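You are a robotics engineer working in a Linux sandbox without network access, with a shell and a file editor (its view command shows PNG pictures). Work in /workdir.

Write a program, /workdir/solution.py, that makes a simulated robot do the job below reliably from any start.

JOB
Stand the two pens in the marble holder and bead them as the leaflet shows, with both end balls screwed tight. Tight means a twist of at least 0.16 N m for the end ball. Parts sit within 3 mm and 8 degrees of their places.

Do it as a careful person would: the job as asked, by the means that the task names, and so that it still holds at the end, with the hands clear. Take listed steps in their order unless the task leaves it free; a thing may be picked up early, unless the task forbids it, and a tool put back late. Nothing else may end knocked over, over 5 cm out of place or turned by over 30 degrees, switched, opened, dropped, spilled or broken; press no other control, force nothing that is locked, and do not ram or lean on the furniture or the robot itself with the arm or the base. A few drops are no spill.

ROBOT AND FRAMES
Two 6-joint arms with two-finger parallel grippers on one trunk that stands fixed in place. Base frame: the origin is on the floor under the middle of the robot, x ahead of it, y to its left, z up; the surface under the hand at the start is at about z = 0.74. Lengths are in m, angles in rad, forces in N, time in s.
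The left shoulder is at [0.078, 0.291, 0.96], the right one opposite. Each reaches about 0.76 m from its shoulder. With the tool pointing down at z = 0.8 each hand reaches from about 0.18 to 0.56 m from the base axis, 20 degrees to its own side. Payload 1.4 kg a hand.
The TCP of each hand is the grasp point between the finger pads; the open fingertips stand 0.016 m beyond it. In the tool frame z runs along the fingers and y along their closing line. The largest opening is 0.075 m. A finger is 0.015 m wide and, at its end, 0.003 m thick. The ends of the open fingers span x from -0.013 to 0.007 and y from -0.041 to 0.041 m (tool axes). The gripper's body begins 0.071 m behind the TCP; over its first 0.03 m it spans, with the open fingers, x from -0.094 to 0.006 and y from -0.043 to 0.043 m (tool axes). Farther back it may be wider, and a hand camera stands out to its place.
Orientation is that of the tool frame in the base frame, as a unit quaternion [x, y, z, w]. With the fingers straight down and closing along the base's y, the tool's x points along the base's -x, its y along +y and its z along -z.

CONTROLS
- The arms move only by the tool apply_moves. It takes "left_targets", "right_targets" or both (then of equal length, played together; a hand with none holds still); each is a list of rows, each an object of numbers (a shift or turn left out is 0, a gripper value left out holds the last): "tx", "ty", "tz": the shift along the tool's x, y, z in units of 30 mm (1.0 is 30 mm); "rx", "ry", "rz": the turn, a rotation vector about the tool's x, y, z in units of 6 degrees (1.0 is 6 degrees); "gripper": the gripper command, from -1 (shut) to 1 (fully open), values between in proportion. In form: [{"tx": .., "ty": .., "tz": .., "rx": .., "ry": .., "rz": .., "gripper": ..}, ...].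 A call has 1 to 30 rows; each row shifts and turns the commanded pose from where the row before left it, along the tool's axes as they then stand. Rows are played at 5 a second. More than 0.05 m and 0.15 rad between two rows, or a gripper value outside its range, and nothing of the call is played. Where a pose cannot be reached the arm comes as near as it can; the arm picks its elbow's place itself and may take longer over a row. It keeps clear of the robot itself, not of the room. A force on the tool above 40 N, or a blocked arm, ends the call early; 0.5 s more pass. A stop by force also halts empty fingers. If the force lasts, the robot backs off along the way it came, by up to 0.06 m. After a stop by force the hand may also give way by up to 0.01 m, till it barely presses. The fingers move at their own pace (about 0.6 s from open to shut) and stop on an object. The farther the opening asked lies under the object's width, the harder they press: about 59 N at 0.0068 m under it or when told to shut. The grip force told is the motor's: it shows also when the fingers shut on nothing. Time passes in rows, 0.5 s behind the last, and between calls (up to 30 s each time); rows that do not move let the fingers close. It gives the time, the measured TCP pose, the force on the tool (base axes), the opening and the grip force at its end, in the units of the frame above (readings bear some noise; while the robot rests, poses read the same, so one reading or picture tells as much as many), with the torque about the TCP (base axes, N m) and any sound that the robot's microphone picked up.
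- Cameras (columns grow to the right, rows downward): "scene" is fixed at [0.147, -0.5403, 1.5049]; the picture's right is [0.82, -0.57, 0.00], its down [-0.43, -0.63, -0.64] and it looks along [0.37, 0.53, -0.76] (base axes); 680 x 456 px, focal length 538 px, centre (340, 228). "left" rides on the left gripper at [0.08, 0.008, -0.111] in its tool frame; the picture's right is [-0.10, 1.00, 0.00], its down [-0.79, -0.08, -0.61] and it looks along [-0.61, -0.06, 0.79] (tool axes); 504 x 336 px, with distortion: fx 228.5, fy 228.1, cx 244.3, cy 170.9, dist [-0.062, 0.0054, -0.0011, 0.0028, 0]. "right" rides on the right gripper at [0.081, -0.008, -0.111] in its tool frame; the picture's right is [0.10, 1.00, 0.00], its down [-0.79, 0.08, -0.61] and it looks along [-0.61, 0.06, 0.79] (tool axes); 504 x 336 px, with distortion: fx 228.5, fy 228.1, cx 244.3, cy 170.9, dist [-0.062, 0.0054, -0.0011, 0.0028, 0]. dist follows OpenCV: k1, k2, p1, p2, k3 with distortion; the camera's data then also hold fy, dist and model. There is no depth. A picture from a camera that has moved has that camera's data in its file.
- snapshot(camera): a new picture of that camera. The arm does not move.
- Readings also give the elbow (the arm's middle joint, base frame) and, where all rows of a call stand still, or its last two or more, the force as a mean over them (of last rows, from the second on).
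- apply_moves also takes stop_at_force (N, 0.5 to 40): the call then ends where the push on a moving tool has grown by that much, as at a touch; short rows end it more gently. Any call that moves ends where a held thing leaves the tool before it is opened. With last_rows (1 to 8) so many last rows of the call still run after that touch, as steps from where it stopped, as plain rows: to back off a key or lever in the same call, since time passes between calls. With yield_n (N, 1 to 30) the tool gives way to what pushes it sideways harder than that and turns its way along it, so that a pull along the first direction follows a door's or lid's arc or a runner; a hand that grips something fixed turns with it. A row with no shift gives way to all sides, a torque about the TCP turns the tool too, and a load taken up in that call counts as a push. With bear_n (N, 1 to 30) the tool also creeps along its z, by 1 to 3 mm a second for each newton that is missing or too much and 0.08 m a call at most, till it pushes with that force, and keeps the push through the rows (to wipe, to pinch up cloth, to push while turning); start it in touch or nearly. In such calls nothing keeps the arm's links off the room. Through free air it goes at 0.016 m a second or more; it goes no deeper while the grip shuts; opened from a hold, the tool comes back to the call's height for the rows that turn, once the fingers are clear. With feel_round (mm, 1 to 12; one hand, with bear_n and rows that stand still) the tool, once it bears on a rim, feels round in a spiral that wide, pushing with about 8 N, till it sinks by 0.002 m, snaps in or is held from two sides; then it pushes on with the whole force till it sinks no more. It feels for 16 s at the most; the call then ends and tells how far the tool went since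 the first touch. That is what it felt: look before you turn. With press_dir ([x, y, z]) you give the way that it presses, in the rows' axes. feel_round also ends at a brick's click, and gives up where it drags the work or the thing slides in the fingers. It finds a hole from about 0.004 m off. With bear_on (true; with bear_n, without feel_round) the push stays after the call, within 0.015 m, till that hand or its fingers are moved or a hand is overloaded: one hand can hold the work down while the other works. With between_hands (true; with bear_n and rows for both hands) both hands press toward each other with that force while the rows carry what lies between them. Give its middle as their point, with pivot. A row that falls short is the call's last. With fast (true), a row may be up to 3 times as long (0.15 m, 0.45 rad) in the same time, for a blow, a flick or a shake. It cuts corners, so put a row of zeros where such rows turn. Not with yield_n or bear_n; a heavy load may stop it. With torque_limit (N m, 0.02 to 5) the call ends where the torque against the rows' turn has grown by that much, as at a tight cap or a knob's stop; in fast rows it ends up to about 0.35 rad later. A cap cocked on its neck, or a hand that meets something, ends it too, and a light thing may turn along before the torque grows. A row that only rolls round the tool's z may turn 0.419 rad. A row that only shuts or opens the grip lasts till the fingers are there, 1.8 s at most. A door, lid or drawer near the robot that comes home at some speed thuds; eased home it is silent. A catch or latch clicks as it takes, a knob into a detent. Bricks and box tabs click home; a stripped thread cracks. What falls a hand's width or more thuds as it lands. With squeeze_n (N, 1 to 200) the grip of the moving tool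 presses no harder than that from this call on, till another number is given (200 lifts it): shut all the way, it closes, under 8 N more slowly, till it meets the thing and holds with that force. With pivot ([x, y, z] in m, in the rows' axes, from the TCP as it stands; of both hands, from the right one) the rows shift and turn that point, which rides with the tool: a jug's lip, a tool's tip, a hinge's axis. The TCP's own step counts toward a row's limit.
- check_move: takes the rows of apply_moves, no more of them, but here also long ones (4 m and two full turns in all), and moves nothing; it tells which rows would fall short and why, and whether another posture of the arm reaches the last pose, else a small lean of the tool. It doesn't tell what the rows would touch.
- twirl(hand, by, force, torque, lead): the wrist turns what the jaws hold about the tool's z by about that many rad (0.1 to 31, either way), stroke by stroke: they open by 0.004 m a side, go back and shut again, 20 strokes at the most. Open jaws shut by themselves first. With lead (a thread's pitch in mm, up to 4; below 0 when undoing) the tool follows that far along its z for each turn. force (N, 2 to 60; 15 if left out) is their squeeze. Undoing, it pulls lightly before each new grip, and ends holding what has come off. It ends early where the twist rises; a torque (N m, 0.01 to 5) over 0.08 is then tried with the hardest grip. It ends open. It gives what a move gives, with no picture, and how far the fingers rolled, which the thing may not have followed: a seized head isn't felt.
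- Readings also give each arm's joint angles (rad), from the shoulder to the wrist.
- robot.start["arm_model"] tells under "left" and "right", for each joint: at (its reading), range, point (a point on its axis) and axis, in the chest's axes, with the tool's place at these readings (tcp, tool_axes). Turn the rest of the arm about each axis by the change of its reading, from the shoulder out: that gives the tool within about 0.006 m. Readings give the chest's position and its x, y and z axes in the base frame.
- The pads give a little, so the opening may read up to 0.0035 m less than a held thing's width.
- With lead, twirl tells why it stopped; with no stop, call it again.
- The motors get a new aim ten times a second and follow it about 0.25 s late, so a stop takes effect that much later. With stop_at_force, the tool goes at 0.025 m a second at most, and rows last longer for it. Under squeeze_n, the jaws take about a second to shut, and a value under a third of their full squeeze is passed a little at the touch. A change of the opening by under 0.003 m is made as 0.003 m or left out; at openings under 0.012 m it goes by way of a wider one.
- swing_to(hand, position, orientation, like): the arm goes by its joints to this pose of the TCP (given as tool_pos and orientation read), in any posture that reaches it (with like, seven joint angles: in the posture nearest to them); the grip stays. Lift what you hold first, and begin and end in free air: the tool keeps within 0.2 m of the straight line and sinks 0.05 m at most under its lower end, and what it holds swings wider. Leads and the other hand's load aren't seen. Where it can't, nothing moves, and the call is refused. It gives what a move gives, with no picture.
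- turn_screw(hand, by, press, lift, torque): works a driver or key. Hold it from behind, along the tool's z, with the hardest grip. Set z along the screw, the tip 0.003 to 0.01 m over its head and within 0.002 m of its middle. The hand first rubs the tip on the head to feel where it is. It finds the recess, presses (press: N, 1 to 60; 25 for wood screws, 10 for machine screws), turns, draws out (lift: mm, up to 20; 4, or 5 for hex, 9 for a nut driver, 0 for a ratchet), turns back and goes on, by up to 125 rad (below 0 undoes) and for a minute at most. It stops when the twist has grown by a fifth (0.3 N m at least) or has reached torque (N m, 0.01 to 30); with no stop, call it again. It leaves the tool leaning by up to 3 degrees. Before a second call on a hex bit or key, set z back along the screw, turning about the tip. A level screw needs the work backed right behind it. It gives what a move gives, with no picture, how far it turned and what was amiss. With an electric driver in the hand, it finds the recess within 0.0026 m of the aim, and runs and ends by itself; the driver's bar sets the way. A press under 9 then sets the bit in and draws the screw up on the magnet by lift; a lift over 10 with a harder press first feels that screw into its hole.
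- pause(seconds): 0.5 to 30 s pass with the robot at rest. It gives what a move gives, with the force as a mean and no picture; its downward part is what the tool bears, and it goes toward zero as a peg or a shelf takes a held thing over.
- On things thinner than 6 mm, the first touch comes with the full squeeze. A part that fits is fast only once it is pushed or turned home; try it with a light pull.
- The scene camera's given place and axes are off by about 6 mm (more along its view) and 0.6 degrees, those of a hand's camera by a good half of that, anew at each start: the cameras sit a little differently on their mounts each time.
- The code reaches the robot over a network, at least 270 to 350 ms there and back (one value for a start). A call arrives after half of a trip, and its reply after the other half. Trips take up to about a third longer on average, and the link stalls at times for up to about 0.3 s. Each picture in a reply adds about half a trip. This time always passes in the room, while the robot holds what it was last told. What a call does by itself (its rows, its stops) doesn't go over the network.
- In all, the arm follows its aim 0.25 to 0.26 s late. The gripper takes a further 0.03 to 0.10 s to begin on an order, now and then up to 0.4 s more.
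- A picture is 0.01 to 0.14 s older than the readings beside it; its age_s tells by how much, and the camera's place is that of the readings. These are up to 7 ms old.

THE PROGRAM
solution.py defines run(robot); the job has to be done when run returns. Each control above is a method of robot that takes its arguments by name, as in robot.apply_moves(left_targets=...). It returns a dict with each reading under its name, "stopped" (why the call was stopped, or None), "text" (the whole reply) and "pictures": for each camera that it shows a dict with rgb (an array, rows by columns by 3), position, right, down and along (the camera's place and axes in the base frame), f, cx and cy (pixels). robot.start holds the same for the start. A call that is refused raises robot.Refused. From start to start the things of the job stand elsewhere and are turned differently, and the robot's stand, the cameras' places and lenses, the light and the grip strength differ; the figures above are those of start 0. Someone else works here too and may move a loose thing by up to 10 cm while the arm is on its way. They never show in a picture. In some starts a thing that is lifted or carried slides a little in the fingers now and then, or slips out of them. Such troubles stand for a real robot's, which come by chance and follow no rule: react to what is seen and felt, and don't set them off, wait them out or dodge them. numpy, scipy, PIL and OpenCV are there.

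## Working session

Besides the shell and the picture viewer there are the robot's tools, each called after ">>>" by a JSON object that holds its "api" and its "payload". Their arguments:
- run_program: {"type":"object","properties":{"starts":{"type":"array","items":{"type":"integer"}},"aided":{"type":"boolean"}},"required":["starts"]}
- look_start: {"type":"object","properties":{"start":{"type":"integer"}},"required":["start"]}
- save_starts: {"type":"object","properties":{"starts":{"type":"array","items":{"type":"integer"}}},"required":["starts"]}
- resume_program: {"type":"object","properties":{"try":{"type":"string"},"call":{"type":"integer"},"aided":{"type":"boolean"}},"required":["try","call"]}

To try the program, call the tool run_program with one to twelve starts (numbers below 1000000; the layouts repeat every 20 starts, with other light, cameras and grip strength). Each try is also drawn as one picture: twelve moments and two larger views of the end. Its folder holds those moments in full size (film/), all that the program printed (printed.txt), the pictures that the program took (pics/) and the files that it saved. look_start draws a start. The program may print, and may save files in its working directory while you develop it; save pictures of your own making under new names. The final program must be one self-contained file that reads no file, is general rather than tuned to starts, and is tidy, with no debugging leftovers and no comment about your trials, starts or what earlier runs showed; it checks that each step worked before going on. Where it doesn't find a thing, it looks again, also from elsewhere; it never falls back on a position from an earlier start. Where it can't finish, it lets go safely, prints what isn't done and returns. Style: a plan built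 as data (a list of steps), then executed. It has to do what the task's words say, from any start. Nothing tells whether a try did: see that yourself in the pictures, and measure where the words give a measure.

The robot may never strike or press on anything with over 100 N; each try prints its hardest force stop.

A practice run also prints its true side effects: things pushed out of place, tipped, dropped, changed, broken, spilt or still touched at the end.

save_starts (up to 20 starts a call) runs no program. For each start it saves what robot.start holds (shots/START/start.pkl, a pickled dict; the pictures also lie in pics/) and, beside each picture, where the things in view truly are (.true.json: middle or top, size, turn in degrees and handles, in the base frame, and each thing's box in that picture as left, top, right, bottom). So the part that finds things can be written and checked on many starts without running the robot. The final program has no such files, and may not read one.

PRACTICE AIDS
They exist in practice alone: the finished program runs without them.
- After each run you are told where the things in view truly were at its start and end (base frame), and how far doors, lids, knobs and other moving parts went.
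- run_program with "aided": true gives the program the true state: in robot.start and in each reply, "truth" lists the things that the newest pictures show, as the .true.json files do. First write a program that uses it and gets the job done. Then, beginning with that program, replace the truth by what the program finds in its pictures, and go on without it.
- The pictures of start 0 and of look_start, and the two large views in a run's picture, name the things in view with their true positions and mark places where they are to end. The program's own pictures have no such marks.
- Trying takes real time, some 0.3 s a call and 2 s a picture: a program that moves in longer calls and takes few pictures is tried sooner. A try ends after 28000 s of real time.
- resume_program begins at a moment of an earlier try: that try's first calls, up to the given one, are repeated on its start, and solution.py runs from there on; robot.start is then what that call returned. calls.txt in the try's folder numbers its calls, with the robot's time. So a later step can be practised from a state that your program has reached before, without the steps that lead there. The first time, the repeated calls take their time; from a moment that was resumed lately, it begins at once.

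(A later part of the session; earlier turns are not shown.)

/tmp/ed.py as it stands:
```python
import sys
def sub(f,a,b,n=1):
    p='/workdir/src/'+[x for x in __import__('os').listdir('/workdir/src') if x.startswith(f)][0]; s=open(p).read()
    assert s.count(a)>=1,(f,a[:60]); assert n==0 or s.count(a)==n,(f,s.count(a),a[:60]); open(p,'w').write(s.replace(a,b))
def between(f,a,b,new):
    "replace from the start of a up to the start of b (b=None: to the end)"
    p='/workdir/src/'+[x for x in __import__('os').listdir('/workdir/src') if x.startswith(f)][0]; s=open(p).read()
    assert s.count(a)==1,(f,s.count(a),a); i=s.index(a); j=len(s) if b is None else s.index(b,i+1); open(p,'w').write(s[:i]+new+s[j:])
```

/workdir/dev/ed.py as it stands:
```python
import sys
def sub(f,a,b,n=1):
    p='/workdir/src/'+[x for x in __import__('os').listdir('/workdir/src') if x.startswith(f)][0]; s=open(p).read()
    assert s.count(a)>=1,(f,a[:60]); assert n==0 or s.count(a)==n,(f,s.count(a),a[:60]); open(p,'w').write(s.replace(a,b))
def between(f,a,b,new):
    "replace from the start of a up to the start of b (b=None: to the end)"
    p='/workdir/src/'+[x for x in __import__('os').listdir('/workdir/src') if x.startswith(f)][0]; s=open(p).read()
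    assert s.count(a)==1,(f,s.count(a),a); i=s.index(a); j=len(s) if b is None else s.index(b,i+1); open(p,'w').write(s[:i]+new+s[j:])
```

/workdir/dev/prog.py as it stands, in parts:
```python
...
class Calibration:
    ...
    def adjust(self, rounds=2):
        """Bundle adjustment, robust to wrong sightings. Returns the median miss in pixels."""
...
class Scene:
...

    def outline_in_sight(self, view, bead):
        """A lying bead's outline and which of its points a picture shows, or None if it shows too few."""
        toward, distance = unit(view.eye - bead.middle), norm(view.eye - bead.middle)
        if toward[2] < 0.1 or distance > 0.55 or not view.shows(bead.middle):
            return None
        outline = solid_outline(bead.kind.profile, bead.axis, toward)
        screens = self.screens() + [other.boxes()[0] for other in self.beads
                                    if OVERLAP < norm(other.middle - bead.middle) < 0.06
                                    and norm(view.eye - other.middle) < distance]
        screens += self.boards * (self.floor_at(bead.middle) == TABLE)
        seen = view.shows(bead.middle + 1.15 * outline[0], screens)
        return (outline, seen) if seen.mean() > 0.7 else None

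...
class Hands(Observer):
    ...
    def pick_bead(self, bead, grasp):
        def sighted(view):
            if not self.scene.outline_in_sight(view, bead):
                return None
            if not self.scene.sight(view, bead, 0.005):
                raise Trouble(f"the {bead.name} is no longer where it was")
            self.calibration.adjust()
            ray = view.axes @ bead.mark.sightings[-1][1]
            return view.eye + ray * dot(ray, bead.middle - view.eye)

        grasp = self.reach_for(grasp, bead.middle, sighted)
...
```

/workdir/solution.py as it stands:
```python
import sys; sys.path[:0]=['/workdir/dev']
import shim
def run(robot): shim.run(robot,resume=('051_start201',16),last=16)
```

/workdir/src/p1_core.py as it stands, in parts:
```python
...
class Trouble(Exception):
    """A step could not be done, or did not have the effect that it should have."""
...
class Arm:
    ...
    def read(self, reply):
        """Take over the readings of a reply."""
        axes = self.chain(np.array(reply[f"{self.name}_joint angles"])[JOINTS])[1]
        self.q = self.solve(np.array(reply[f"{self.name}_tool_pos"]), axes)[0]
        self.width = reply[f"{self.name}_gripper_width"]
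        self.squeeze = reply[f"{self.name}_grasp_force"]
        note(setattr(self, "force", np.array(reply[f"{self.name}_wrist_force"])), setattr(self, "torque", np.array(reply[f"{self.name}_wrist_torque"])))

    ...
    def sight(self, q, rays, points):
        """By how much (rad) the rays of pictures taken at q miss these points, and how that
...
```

```bash
cd /workdir; cat src/p5_plan.py; sed -n 300,410p src/p4_scene.py
```

```text
# ----------------------------------------------------------------------------------------------
# Choosing poses
# ----------------------------------------------------------------------------------------------

HEADINGS, PITCHES = degrees_from(-180, 170, 10), degrees_from(-35, 50, 5)
ROD_IN_SIGHT = np.radians(-11)  # at a lower pitch, a held bead hides the rod from the hand's camera

# Poses of the left hand (x, y, z, then heading, pitch and roll in degrees); the right one mirrors them.
PARKED = (0.27, 0.40, 1.05, 10, 30, 0)
SURVEY = [(0.39, 0.29, 0.95, 5, 22, 0), (0.39, 0.32, 0.94, -70, 20, -5), (0.42, 0.08, 0.93, -105, 0, 15),
          (0.38, -0.04, 0.93, -45, 10, 0), (0.38, -0.02, 0.95, 0, 25, -5), (0.21, -0.07, 0.92, 10, 5, 5),
          (0.23, 0.13, 0.98, 10, 25, -5), (0.35, 0.12, 0.92, 55, -10, -20), (0.28, 0.07, 0.92, 5, 35, -20),
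          (0.30, 0.28, 0.92, -45, -10, 25)]
UNKNOWN_TABLE = Box(np.array([0.5, 0.0, TABLE]), (0.35, 0.6, 0.12))

HOVER, NEAR, GAP = 0.06, 0.022, 0.008
PEN_GRIP, PEN_OPENING, PEN_PITCHES = 0.033, 0.024, degrees_from(65, 85, 10)
PEN_HANG = PEN_GRIP - PEN_TIP
NOMINAL_SPOT = np.array([0.0, 0.0, 0.011])
BALL_SPOT, BALL_OPENING = np.array([-0.001, 0.0, 0.009]), 0.027
BARREL_SPOT, BARREL_OPENING, HOLD_PITCHES = np.array([-0.001, 0.0, 0.0115]), 0.026, degrees_from(66, 74, 4)
LONGEST_STROKE, SHORTEST_STROKE = np.radians(130), np.radians(35)
HAND_MARGINS = [(0.007, 0.0), (0.004, 0.5), (0.001, 2.0)]  # room between the two hands, and what it costs
HANDY, HOLDER_SHIFT, HOPELESS = np.array([0.34, 0.0, TABLE]), 0.03, 20


def posture(arm, x, y, z, heading, pitch, roll):
    axes = attitude(*np.radians([-arm.side * heading, pitch, -arm.side * roll]))
    return arm.joints_for(np.array([x, -arm.side * y, z]), axes)[0]


def rises(*heights):
    return np.array(heights)[:, None, None] * UP


def lift_from(place):
    """Shifts of a tool from where it grips a lying thing up to where it hovers."""
    return np.array([0, 0.005, NEAR, HOVER])[:, None, None] * way_up(place)


def approach(axes, length):
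    """Shifts of a tool from where it grips back along its fingers."""
    return -np.array([0, 0.002, length / 2, length])[:, None, None] * axes[..., 2]


def bead_spot(pitch, height, shift):
    """Where in the tool frame to hold a bead whose middle is that high above the fingers' floor."""
    x = -0.001 + 0.003 * np.sin(pitch) + shift
    corner = np.where(pitch > 0, 0.006, -0.007)
    depth = (height - 0.0018 - (corner - x) * np.sin(pitch)) / np.cos(pitch)
    return np.stack([x, 0 * x, 0.016 - np.minimum(depth, 0.007)], -1)


def barrel_grip(pitch):
    """Where along a standing pen to hold it, so that the fingers stay under the lowest bead."""
    return -0.017 + 0.043 * (pitch - HOLD_PITCHES[0])


def bead_opening(name):
    return KINDS[name].width + 0.009


def upright_attitudes(axes, axis):
    """The tool attitudes in which a thing, gripped with these axes, has its axis upright."""
    lean = np.cross(axis, UP)
    righted = turn(unit(lean) * np.arctan2(norm(lean), axis[2])) @ axes
    return turn(HEADINGS[:, None] * UP) @ righted


def pen_rating(axes, ways):
    """A held pen is best watched along the closing line of the fingers, and a little from above."""
    return 3 * dot(ways, np.cross(axes[:, 1], UP))**2 + 3 * (ways[:, 2] - 0.45)**2


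def bead_rating(axes, ways):
    """A held bead is best watched from the side and a little from the front, past the finger."""
    ahead = np.cross(axes[:, 1], UP)
    azimuth = np.arccos(np.clip(dot(unit(ways * [1, 1, 0]), ahead), -1, 1))
    return 2 * np.minimum((azimuth - 0.95)**2, 0.15 + (azimuth - 1.9)**2) + 3 * (ways[:, 2] - 0.15)**2


def longest_run(flags):
    """The first index and the length of the longest unbroken run of true flags."""
    edges = np.flatnonzero(np.diff(np.r_[0, flags, 0])).reshape(-1, 2)
    return max(((first, last - first) for first, last in edges), key=lambda run: run[1], default=(0, 0))


@dataclass
class Grasp:
    """How an arm takes a thing: the tool's axes, the gripped spot in the tool frame, the opening."""
    arm: Arm
    axes: np.ndarray
    spot: np.ndarray
    opening: float
    cost: float

    def tool_at(self, point):
        """Where the TCP is when the gripped spot is at this point."""
        return point - self.axes @ self.spot


@dataclass
class Transfer:
    """How a bead is picked up, and how and where it is set down again."""
    pick: Grasp
    put: Grasp
    place: np.ndarray
    cost: float


@dataclass
class Screwing:
    """One hand's hold on a pen's barrel, and the stroke of the other one on the end ball."""
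    hold: Grasp
    turner: Arm
    pitch: float
    headings: np.ndarray
    cost: float


@dataclass
class HolderShift:
    """A grasp, whose spot is the holder's middle, and the pose to which the holder is to be drawn."""
    grasp: Grasp
    pose: np.ndarray
    cost: float


def cheapest(options):
    """The option that costs least, or None if none can be done."""
    return min((option for option in options if option and np.isfinite(option.cost)),
               key=lambda option: option.cost, default=None)


def tilt_of(kind, rise):
    """How far from upright a bead is whose axis has this upward part."""
    return np.arccos(np.clip(np.abs(rise) if kind.mirrored else rise, -1, 1))


def righting_costs(kind, tilt, grasps):
    """For each heading of a tilted bead's axis, give or take a little: the cost of standing it upright."""
    held = (np.sin(tilt) * level(HEADINGS) + np.cos(tilt) * UP) @ np.array([grasp.axes for grasp in grasps])
    left = tilt_of(kind, held @ attitude(0, PITCHES[1:-1])[:, 2].T).min(-1)
    costs = np.minimum((8 * left + np.array([[grasp.cost] for grasp in grasps])).min(0), 4)
    return np.mean([np.roll(costs, step) for step in range(-2, 3)], 0)


def best_transfer(bead, picks, puts, place, later):
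    """The pick and the put, out of these, that leave a bead upright, or else at rest and easy to right."""
    kind = bead.kind
    rest = np.arccos(bead.axis[2]) if kind.mirrored else kind.tilts[0]
    held = np.array([bead.axis @ grasp.axes for grasp in picks])
    axes = np.einsum("pij,gj->gpi", np.array([grasp.axes for grasp in puts]), held)
    tilt, heading = tilt_of(kind, axes[..., 2]), heading_of(axes * np.sign(axes[..., 2:])**kind.mirrored)
    again = np.interp(heading, HEADINGS, righting_costs(kind, rest, puts), period=2 * np.pi)
    cost = np.where(tilt < 0.22, 8 * tilt, 10 + 2 * again + 16 * np.abs(tilt - rest) + 8 * held[:, 1:2]**2)
    cost += np.add.outer([grasp.cost for grasp in picks], [grasp.cost for grasp in puts]) + later
    cost[np.not_equal.outer([grasp.arm.side for grasp in picks], [grasp.arm.side for grasp in puts])] = np.inf
    i, k = np.unravel_index(np.argmin(cost), cost.shape)
    return Transfer(picks[i], puts[k], place, cost[i, k])


class Planner:
    """Tries out many poses of a hand and picks those with most room to limits and obstacles."""

    def __init__(self, motion, scene):
        self.motion, self.scene, self.arms = motion, scene, motion.arms
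        self.begin_anew()

    def begin_anew(self):
        """Forget the postures that led to trouble, and the leeway given where nothing was in reach."""
        self.shunned, self.leeway = {arm: [] for arm in self.arms}, 0.0

    def learn_from(self, trouble):
        """Shun the present postures, above all if one was out of reach. Give leeway if none was found."""
        for arm in self.arms:
            self.shunned[arm].append((arm.q, 3.0 if isinstance(trouble, FallsShort) else 0.6))
        self.leeway += 0.0015 * isinstance(trouble, NoRoom)

    def aversion(self, arm, q):
        """The extra cost of postures like those in which something has just gone wrong."""
        return sum(penalty * np.exp(-(norm(q - bad) / 0.4)**2) for bad, penalty in self.shunned[arm])

    def costs(self, arm, points, axes, shifts, opening, obstacles):
        """For each tool pose a cost, infinite if it can't be taken at all of the shifts.

        The first shift may nearly touch; room at the second is rewarded. The other arm is parked.
        """
        q, slack = arm.joints_for(points + shifts, axes)
        slack, other = slack.min(0), self.motion.other(arm)
        cost = np.full(len(axes), np.inf)
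        free = np.flatnonzero(slack > 0.06)
        for part in np.array_split(free, len(free) // 60 + 1) if len(free) else ():
            room = arm.clearance(q[:, part], opening, obstacles)
            own = arm.self_clearance(q[:, part], opening, other, posture(other, *PARKED)).min(0)
            lack = np.maximum(np.maximum(0.0005 - room.min(0), 0.002 - own), 0)
            cost[part] = np.where(lack > self.leeway, np.inf,
                                  2 * np.maximum(0.35 - slack[part], 0) + 3000 * np.maximum(0.015 - own, 0)**2
                                  + 150 * np.maximum(0.006 - room[1], 0) + 400 * lack)
        return cost + self.aversion(arm, q[0])

    def table_grasps(self, arm, bead, place):
        """Grasps for a bead at a place, each with the index of its pitch."""
        heading, index, shift = grid(HEADINGS + heading_of(bead.axis), range(len(PITCHES)), [0, -0.0035, 0.0025])
        pitch = PITCHES[index]
        axes, opening = attitude(heading, pitch), bead_opening(bead.name)
        floor = self.scene.floor_at(place)
        spots = bead_spot(pitch, place[2] - (BOARD_TOP if floor == PEG_SHOULDER else floor), shift)
        cost = np.where(spots[:, 2] < 0.0148, 0, np.inf)
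        for tried in (shift == 0, shift != 0):
            tried &= np.isfinite(cost)
            cost[tried] = self.costs(arm, place - dot(axes, spots[:, None])[tried], axes[tried],
                                     lift_from(place), opening + 0.001, self.scene.obstacles(bead))
            if np.isfinite(cost[tried]).sum() > 60:
                cost[shift != 0] = np.inf
        eyes = place + NEAR * way_up(place) + dot(axes, (arm.mount()[0] - spots)[:, None])
        cost += 0.5 * np.any([box.hides(place, eyes) for box in self.scene.screens()], 0)
        cost += 100 * np.maximum(spots[:, 2] - 0.012, 0) + 0.4 * (pitch - 0.3)**2 + 200 * np.abs(shift)
        return [(Grasp(arm, axes[i], spots[i], opening, cost[i]), index[i]) for i in np.flatnonzero(np.isfinite(cost))]

    def picks(self, bead):
        return [grasp for arm in self.arms for grasp, _ in self.table_grasps(arm, bead, bead.middle)]

    def picking_cost(self, bead):
        return min((grasp.cost for grasp in self.picks(bead)), default=np.inf)

    def threading_costs(self, arm, pen, name, axes, spot=NOMINAL_SPOT):
        """The costs of tool attitudes for lowering a bead onto a standing pen."""
        top = pen.at(ROD_END) + KINDS[name].foot * UP
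        depth = pen.lowering(name)
        eyes = top + GAP * UP + axes @ (arm.mount()[0] - spot)
        hidden = np.any([box.hides(pen.at(along), eyes) for box in self.scene.screens(pen) for along in (0, 0.05)], 0)
        return 0.5 * hidden + self.costs(arm, top - axes @ spot, axes, rises(-depth, 0.002 - depth, 0.0, 0.03),
                                         bead_opening(name), self.scene.obstacles(pen))

    def threading_pitches(self, pen, name):
        """For each arm and pitch, the cost of threading; less where there is a choice of headings."""
        costs = {}
        for arm in self.arms:
            cost = self.threading_costs(arm, pen, name, attitude(*grid(HEADINGS, PITCHES)))
            cost = np.sort(cost.reshape(len(HEADINGS), -1), 0)
            costs[arm] = np.where(PITCHES > ROD_IN_SIGHT, cost[0] + 0.1 * np.minimum(cost[1:8], 1).sum(0), np.inf)
        return costs

    def bead_grasp(self, bead, place, threading):
        """A grasp of an upright bead with which it can be threaded, given the costs of that."""
        return cheapest(replace(grasp, cost=grasp.cost + later[index])
                        for arm, later in threading.items() if np.isfinite(later).any()
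                        for grasp, index in self.table_grasps(arm, bead, place))

    def free_places(self, near, room, but):
        """Places on the bare table with room round them, handiest first."""
        points = area_grid(TABLE, np.array([[0.26, -0.3], [0.5, 0.3]]), 0.02).reshape(-1, 3)
        gap = np.min([box.distance(points + 0.008 * UP) for box in self.scene.obstacles(but)], 0)
        cost = norm((points - HANDY) * [2, 1, 1]) + 0.3 * norm(points - near) - 3 * np.minimum(gap, 0.06)
        free = self.scene.on_table(points, 0.06) & (gap > room)
        return points[free][np.argsort(cost[free])]

    def transfer(self, bead, threading):
        """How to move a bead so that it is easier to thread. The cost includes that of threading it.

        If it can't be stood upright in one go, it is laid so that this can be done next.
        """
        picks, upright, best = self.picks(bead), replace(bead, axis=UP), None
        with self.scene.without(bead):
            for spot in self.free_places(bead.middle, 0.025, None)[:48:4] if picks else ():
                place = spot + (bead.kind.foot + 0.001) * UP
                there = [option for arm in self.arms for option in self.table_grasps(arm, upright, place)]
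                if there:
                    later = min(grasp.cost + threading[grasp.arm][index] for grasp, index in there)
                    best = cheapest([best, best_transfer(bead, picks, [grasp for grasp, _ in there], place, later)])
                if best and best.cost < 3:
                    break
        return best

    def pen_grasps(self, arm, pen):
        """Grasps of a lying pen's rod, with which it stands upright at one of the pens' pitches."""
        spin, pitch, depth = grid(HEADINGS, PEN_PITCHES, [0.011, 0.007, 0.003])
        axes = frame_along(pen.axis) @ attitude(spin, pitch)
        spots = np.stack([-0.001 + 0 * depth, 0 * depth, 0.016 - depth], -1)
        cost = self.costs(arm, pen.at(PEN_GRIP) - dot(axes, spots[:, None]), axes,
                          lift_from(pen.at(PEN_GRIP)), PEN_OPENING, self.scene.obstacles(pen))
        cost += 60 * (0.011 - depth) + np.abs(axes[:, 2, 1]) + np.abs(pitch - PEN_PITCHES[1])
        return [(Grasp(arm, axes[i], spots[i], PEN_OPENING, cost[i]), pitch[i])
                for i in np.flatnonzero(np.isfinite(cost))]

    def insertion_costs(self, arm, hole, axes, spot=NOMINAL_SPOT):
        """The costs of tool attitudes for standing a pen in a hole and drawing the hand back."""
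        grip = self.scene.hole(hole) + (STANDING + PEN_GRIP - HOLDER_TOP) * UP
        shifts = np.concatenate([approach(axes, 0.03), np.broadcast_to(rises(0.075), (1, len(axes), 3))])
        return self.costs(arm, grip - axes @ spot, axes, shifts, PEN_OPENING, self.scene.obstacles())

    def pen_grasp(self, pen, hole):
        options = []
        for arm in self.arms:
            later = self.insertion_costs(arm, hole, attitude(*grid(HEADINGS, PEN_PITCHES)))
            later = dict(zip(PEN_PITCHES, later.reshape(len(HEADINGS), -1).min(0)))
< truncated lines 300-317 >
...en(able) else 0]:
                room = np.zeros(len(turning))
                room[able] = arm.self_clearance(q, BALL_OPENING, other, other.joints_for(barrel[i], holding[i])[0],
                                                2 * BARREL_RADIUS)
                hold = Grasp(other, holding[i], BARREL_SPOT, BARREL_OPENING, holds[i])
                for (k, pitch), (margin, risk) in product(enumerate(pitches), HAND_MARGINS):
                    first, count = longest_run(room[k::len(pitches)] > margin)
                    spare = max(count - 1 - int(LONGEST_STROKE / np.radians(5)), 0)
                    run = slice(first + spare // 2, first + count - (spare + 1) // 2)
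                    if count and np.ptp(headings[run]) > SHORTEST_STROKE:
                        cost = (hold.cost + risk + 0.5 * pitch + 3 / np.ptp(headings[run]) - 0.02 * spare
                                + turns[k::len(pitches)][run].mean())
                        options.append(Screwing(hold, arm, pitch, headings[run][::-1], cost))
        return cheapest(options)

    def hardship(self, pose):
        """How hard it will be, with the holder at this pose, to take the beads near it and screw the balls on."""
        near = [bead for bead in self.scene.needed_beads() if self.scene.holder.distance(bead.middle) < 0.09]
        with self.scene.holder_at(pose):
            costs = [self.picking_cost(bead) for bead in near]
        with self.scene.holder_at(pose, finished=True):
            costs += [plan.cost / 2 if plan else np.inf for plan in map(self.screwing, self.scene.pens.values())]
        return np.minimum(costs, HOPELESS).sum()

    def holder_shift(self):
        """A grasp across the holder and a pose close by at which the hands get at the pens better."""
        scene, now = self.scene, self.scene.holder_pose()
        obstacles = scene.obstacles(scene.holder, *(pen for pen in scene.pens.values() if pen.hole))
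        side, pitch, along = grid([0, np.pi], degrees_from(-20, 70, 10), [0, -0.025, 0.025, -0.05, 0.05])
        axes = attitude(now[2] + side, pitch)
        spots = 0.01 * UP + along[:, None] * level(now[2])
        foot = np.stack(grid(np.linspace(-1, 1, 14), np.linspace(-1, 1, 7), [0]), -1) * HOLDER_HALF
        options = []
        for way, spin in zip(*grid(degrees_from(-60, 60, 30), degrees_from(-12, 12, 12))):
            shift = HOLDER_SHIFT * level(heading_of(HANDY - scene.holder.middle) + way)
            pose = now + np.r_[shift[:2], spin]
            swept = np.vstack([(now + share * (pose - now)) * [1, 1, 0] + [0, 0, TABLE + 0.008]
                               + foot @ turn((now[2] + share * spin) * UP).T for share in (0.5, 1)])
            if min(box.distance(swept).min() for box in obstacles) < 0.006 or not scene.on_table(swept, 0).all():
                continue
            later, change = self.hardship(pose), turn(spin * UP)
            for arm in self.arms:
                cost = later + 10 * np.abs(along) + 0.4 * (pitch - 0.3)**2 + sum(
                    self.costs(arm, scene.holder.middle + moved + spots @ skew.T, skew @ axes,
                               lift_from(scene.holder.middle), FULLY_OPEN, scene.obstacles(scene.holder)) / 2
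                    for moved, skew in ((0, np.eye(3)), (shift, change)))
                i = np.argmin(cost)
                options.append(HolderShift(Grasp(arm, axes[i], -spots[i] @ axes[i], FULLY_OPEN, 0), pose, cost[i]))
        return cheapest(options)

    def viewpoints(self, arm, target, distances, pitches, ups, sides):
        """Free postures whose camera shows a target that far above the picture's middle, and their eyes."""
        heading, pitch, distance, up, side = grid(degrees_from(-150, 150, 15), np.radians(pitches), distances,
                                                  np.radians(ups), np.radians(sides))
        wanted = (up > 0.1) | (np.abs(side) < 0.2)
        axes, rays = attitude(heading, pitch)[wanted], unit(np.c_[np.tan(side), -np.tan(up), 1 + 0 * up])[wanted]
        point, lens = arm.mount()
        eyes = target - dot(axes, (rays @ lens.T)[:, None]) * distance[wanted, None]
        q, slack = arm.joints_for(eyes - axes @ point, axes)
        free = np.flatnonzero(slack > 0.12)
        obstacles = self.scene.obstacles() + self.scene.keep_out
        free = free[arm.clearance(q[free], FULLY_OPEN, obstacles) > 0.018] if len(free) else free
        return q[free], eyes[free]

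    def outlooks(self, target, distance, elevation, earlier, screens):
        """Arms and postures for a look down at a target from a side not yet tried, best first."""
        options = []
        for arm in self.arms:
            q, eyes = self.viewpoints(arm, target, distance * np.array([1, 1.25, 1.6, 2.1]),
                                      [-25, -10, 5, 20, 35, 50], [10, 24], [-22, 0, 22])
            ways = unit(eyes - target)
            cost = (2 * np.log(norm(eyes - target) / distance) + 2 * (np.arcsin(ways[:, 2]) - elevation)**2
                    + 0.1 * norm(q - arm.q) + sum(2 * np.exp(-norm(ways - way) / 0.5) for way in earlier)
                    + 2 * bool(len(arm.load)))
            for box in screens:
                cost += 10 * box.hides(target + 0.004 * UP, eyes)
            other = self.motion.other(arm)
            best = np.argsort(cost)[:40]
            best = best[arm.self_clearance(q[best], FULLY_OPEN, other, posture(other, *PARKED)) > 0.01]
            options += [(cost[i], arm, q[i]) for i in best[:3]]
        return [option[1:] for option in sorted(options, key=lambda option: option[0])]

    def watched(self, grasp, attitudes, costs, place, target, rating):
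        """The best attitude for holding a thing at a place, and some postures for watching the target.

        rating(axes, ways) tells how badly a hand in that attitude is seen from those directions.
        """
        arm, other = grasp.arm, self.motion.other(grasp.arm)
        q, eyes = self.viewpoints(other, target, [0.18, 0.2, 0.23, 0.27, 0.32], range(0, 81, 10), [3, 12], [-5, 5])
        ways = unit(eyes - target)
        in_line = np.abs(unit(ways * [1, 1, 0]) @ self.scene.holder.axes[:, 0]) > 0.93
        plain = 8 * (norm(eyes - target) - 0.18) + in_line + self.aversion(other, q) + sum(
            3 * box.hides(target, eyes) for box in self.scene.screens() if box.distance(target) > 0.02)
        options = []
        for i in np.argsort(costs)[:np.isfinite(costs).sum()]:
            working = place - attitudes[i] @ grasp.spot + rises(-0.035, -0.012, 0.01, 0.03)[:, 0]
            working = arm.joints_for(working, attitudes[i])[0]
            cost = costs[i] + plain + rating(attitudes[i], ways)
            middles, radii = arm.balls(arm.true_chain(working.mean(0)), arm.width)
            for middle, radius in zip(middles[radii > 0.0105], radii[radii > 0.0105]):
                cost += 5 * Box(middle, (0, 0, 0), radius=0.8 * radius).hides(target, eyes)
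            options.append((costs[i] + 9, i, []))
            order = np.argsort(cost)[:np.count_nonzero(cost < min(options)[0] + 0.3)]
            for part in np.array_split(order, len(order) // 60 + 1) if len(order) else ():
                free = part[np.min([other.self_clearance(q[part], FULLY_OPEN, arm, at) for at in working], 0) > 0.01]
                if len(free):
                    options.append((cost[free[0]], i, free[:4]))
                    break
        if not options:
            raise NoRoom(f"the {arm.name} hand cannot get there the way it holds the part")
        _, best, posts = min(options)
        note("watched", _, costs[best], np.degrees(heading_of(attitudes[best][:, 1])) - 90, len(posts))
        return attitudes[best], q[posts]
                               [0.002, 0.004, 0.01], self.screens(), 3)[0]
            axes = turn(pose[2] * UP) @ turn([0, LEAFLET_LEAN, 0])
            self.leaflet = Box(np.r_[pose[:2], TABLE] + axes @ (LEAFLET_HALF * np.array([1, 0, 1])),
                               LEAFLET_HALF, axes)
        self.find_boards(views, tones, points)
        wood = (norm(tones[..., :2]) < 0.08) & (tones[..., 2] > -0.2) & tones.any(-1)
        self.table = box_round(np.vstack(patches(smoothed(wood, cv2.MORPH_OPEN, 7), points, 0.006)), 0.1)
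        coloured = (norm(tones[..., :2]) > 0.16) & (norm(tones[..., :2] - GREY[0][:2]) > 0.2)
        coloured &= self.on_table(points, 0.01) & (self.leaflet_gap(points) > 0.03)
        for board in self.boards:
            coloured &= board.distance(points) > 0.002
        coloured = smoothed(smoothed(coloured, cv2.MORPH_OPEN, 3), cv2.MORPH_CLOSE, 5)
        self.kit = [box_round(patch, KIT_HEIGHT) for patch in patches(coloured, points, 0.0015)
                    if patch[:, 1].min() < KIT_BEGINS]
        self.kit += [box_round(patch, REST_HEIGHT) for patch in patches(
            smoothed(coloured, cv2.MORPH_OPEN, 13), points, 0.0015) if patch[:, 1].min() > KIT_BEGINS]

    def find_boards(self, views, tones, points):
        self.boards = []
        for place, yaw, score in matches(likeness(tones, *GREY), points, frame_template(*BOARD_HALF[:2], 0.005),
                                         degrees_from(-90, 88, 2), 6):
            if score > 0.2 and len(self.boards) < 2 and all(b.distance(place) > 0.05 for b in self.boards):
                pose = fit_outline(views, BOARD_OUTLINE, np.r_[place[:2], yaw], [0.002, 0.002, 0.02],
                                   self.screens(), 3)[0]
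                self.boards.append(Box(np.r_[pose[:2], BOARD_TOP - BOARD_HALF[2]], BOARD_HALF, turn(pose[2] * UP)))

    def on_table(self, points, margin):
        return self.table.distance(points) < -margin

    def leaflet_gap(self, points):
        """How far in front of the leaflet, or beside it, the points lie."""
        if not self.leaflet:
            return np.inf
        local = (points - self.leaflet.middle) @ self.leaflet.axes
        return np.maximum(-local[..., 0], np.abs(local[..., 1]) - LEAFLET_HALF[1])

    def find_pen(self, name, views, area=WORK_AREA, known=None):
        """Look for a pen that lies on the rest or on the table. Its axis may be known from before."""
        template = [(1, 0, 0, 0.032, 0.004), (-0.5, 0, 0.012, 0.032, 0.003), (-0.5, 0, -0.012, 0.032, 0.003)]
        found = []
        for height in (ON_REST, ON_TABLE):
            points = area_grid(height, area)
            evidence = likeness(tone_map(views, points, self.screens()), *PEN_TONES[name])
            if height == ON_TABLE:
                for box in self.kit:
                    evidence[box.distance(points) < 0] = 0
            place, yaw, score = matches(evidence, points, template, degrees_from(0, 175, 5))[0]
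            if score > 0.15:
                pens = [Pen(name, place + 0.033 * level(way), level(way)) for way in (yaw, yaw + np.pi)]
                fits = [self.fit_pen(pen, views, 0.005) for pen in pens]
                ratings = [fit + self.rod_fit(pen, views) + 0.05 * (known is not None and known @ pen.axis > 0.9)
                           for fit, pen in zip(fits, pens)]
                pen = pens[np.argmax(ratings)]
                found.append((self.fit_pen(pen, views, 0.005) * self.barrel_tint(pen, views), pen))
                note(name, height, score, np.array(fits), np.array(ratings), self.barrel_tint(pen, views), pen.middle)
        rating, pen = max(found, key=lambda option: option[0], default=(0, None))
        if rating > 0.19:
            self.pens[name] = pen
        return rating > 0.19

    def fit_pen(self, pen, views, step):
        """Fit a lying pen's place and heading to the pictures, and tell how well they fit."""
        start, yaw, stations = pen.middle, heading_of(pen.axis), pen.stations()
        axes = turn(yaw * UP)

        def pose_of(changes):
            return start + (changes * [1, 1, 0]) @ axes.T, level(yaw + changes[..., 2])

        change, fit = fit_outline(views, lambda changes, eye: pen_outline(stations, *pose_of(changes), eye),
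                                  np.zeros(3), [step, 0.0015, 0.025], self.screens(), 3, True)
        pen.middle, pen.axis = pose_of(change)
        return fit

    def rod_fit(self, pen, views):
        """How clearly the pictures show a lying pen's rod as a thin grey line. This tells its ends apart."""
        rod, total, count = pen.at(np.linspace(COLLAR + 0.018, ROD_END - 0.003, 30)[:, None]), 0, 10
        for view in views:
            toward = view.eye - pen.middle
            side = unit(np.cross(pen.axis, toward)) * (ROD_RADIUS + 2 * PIXEL * norm(toward))
            left, middle, right = (pick_pixels(view.sharp, view.project(rod + k * side)) for k in (-1, 0, 1))
            ridge = np.maximum(np.minimum((middle - left) @ STEEL, (middle - right) @ STEEL) - 0.01, 0)
            seen = view.shows(rod, self.screens())
            total, count = total + (seen * ridge / (ridge + 0.04)).sum(), count + seen.sum()
        return total / count

    def barrel_tint(self, pen, views):
        """The share of a lying pen's barrel that has the pen's tint."""
        line = pen.at(np.linspace(CONE_END + 0.003, COLLAR - 0.003, 20)[:, None])
        seen = np.array([view.shows(line, self.screens()) for view in views])
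        return (seen & [has_tint(view, line, PEN_TONES[pen.name][0]) for view in views]).sum() / (seen.sum() + 1)

    def find_beads(self, views, names, area=WORK_AREA):
        """Look for beads of these kinds, apart from those already known. Gives the new ones."""
        taken = [box for thing in self.beads + list(self.pens.values()) for box in thing.boxes()]
        taken += [Box(box.middle, box.half + UP, box.axes, 0.015 if box.half[2] == KIT_HEIGHT else -0.007)
                  for box in self.kit] + self.decoys
        blobs = [blob for height in (TABLE + 0.0085, BOARD_TOP + 0.01)
                 for blob in zip(*shared_blobs(views, area_grid(height, area), self.screens()))]
        if any(pen.beads for pen in self.pens.values()):
            on_holder = area_grid(HOLDER_TOP + 0.0085, self.holder.middle[:2] + np.array([[-0.08], [0.08]]))
            blobs += [(place, tone + [0, 0, MARBLE_LIGHTNESS], strength)
                      for place, tone, strength in zip(*shared_blobs(views, on_holder, self.screens()))
                      if self.floor_at(place) == HOLDER_TOP]
        blobs = [blob for blob in blobs if min((box.distance(blob[0]) for box in taken), default=1) > 0.004]
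        blobs.sort(key=lambda blob: -blob[2])
        blobs = [blob for i, blob in enumerate(blobs) if self.on_table(blob[0], -0.01)
                 and all(norm((blob[0] - other[0])[:2]) > 0.017 for other in blobs[:i])]
        places, tones, strengths = (np.reshape([blob[k] for blob in blobs], shape)
                                    for k, shape in enumerate([(-1, 3), (-1, 3), -1]))
        usual = np.array([0.33 * norm(np.array(KINDS[name].tone)) for name in names])[:, None]
        cost = np.array([tone_miss(tones, KINDS[name])**2 for name in names]).reshape(len(names), -1)
```

```bash
cd /workdir/dev; python3 - <<'E'
from ed import *
sub('p7','''            if not self.scene.outline_in_sight(view, bead):
                return None
            if not self.scene.sight(view, bead, 0.005):
                raise Trouble(f"the {bead.name} is no longer where it was")
            self.calibration.adjust()
            ray = view.axes @ bead.mark.sightings[-1][1]
            return view.eye + ray * dot(ray, bead.middle - view.eye)
''','''            if self.scene.sight(view, bead, 0.005):
                self.calibration.adjust()
                ray = view.axes @ bead.mark.sightings[-1][1]
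                return view.eye + ray * dot(ray, bead.middle - view.eye)
            if self.scene.outline_in_sight(view, bead, 0.9):
                raise Trouble(f"the {bead.name} is no longer where it was")
            return None
''',1)
sub('p4','def outline_in_sight(self, view, bead):','def outline_in_sight(self, view, bead, least=0.7):',1)
sub('p4','return (outline, seen) if seen.mean() > 0.7 else None','return (outline, seen) if seen.mean() > least else None',1)
E
grep -n "touch=\|, touch\b" ../src/*.py | head -30; python3 final.py; cp ../solution.py ../tmp/solution_054.py; grep -n "print(" ../solution.py; python3 -c "import ast;ast.parse(open('/workdir/solution.py').read())"; cat tries.py; df -h /workdir | tail -1; du -sh /workdir/runs
```

```text
../src/p1_core.py:432:    def slide(self, arm, point, axes=None, pace=SLOW, touch=0):
../src/p7_hands.py:57:        self.motion.slide(arm, point + min(0.015, height) * way_up(point), touch=25)
../src/p7_hands.py:71:                self.motion.slide(arm, steps[reachable - 1], touch=20)
../src/p7_hands.py:73:    def descend(self, arm, point, axes, touch, pace=SLOW, within=np.inf):
../src/p7_hands.py:81:            self.motion.slide(arm, point, axes, pace, touch)
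../src/p7_hands.py:93:            motion.slide(arm, grasp.tool_at(point) + height * up, grasp.axes, touch=20)
../src/p7_hands.py:260:        for point, touch in self.tries(axes, guess, watch[1:], offset, 0.003):
../src/p7_hands.py:262:            short = self.descend(arm, point - (GAP + HOLE_DEPTH) * pen.axis, axes, touch + 3, within=HOLE_DEPTH - 0.004)
../src/p7_hands.py:317:        for point, touch in self.tries(axes, above - axes @ grasp.spot, watch,
../src/p7_hands.py:322:            for push in (touch, touch + 5):
../src/p7_hands.py:412:        motion.slide(arm, point, grasp.axes, touch=12)
undefined set()
lines 2883 long []
2827:                print(f"Trouble: {trouble}.")
2837:                print(f"Trouble: {trouble}.")
2881:            print("Not done: " + "; ".join(step.text for step in undone) + ".")
2883:            print("Both pens stand beaded in the holder, with their end balls tight.")
import sys,glob
for f in sorted(glob.glob('/workdir/runs/'+sys.argv[1]+'*/notes.txt')):
    out=[]
    for l in open(f):
        if ' STEP ' in l: w=l.split('STEP ')[1].split(); out.append([w[0][:2] if w[0]!='thread' else w[2][:2],0,0])
        if ' lowered ' in l or ' inserted ' in l: out[-1][1]+=1
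        if ' picked ' in l: out[-1][2]+=1
    print(f.split('/')[-2],' '.join('%s%d%s'%(a,b,'+'*(c-1)) for a,b,c in out if b or c))
/dev/vda        252G   17G   65G  21% /
13G	/workdir/runs
```

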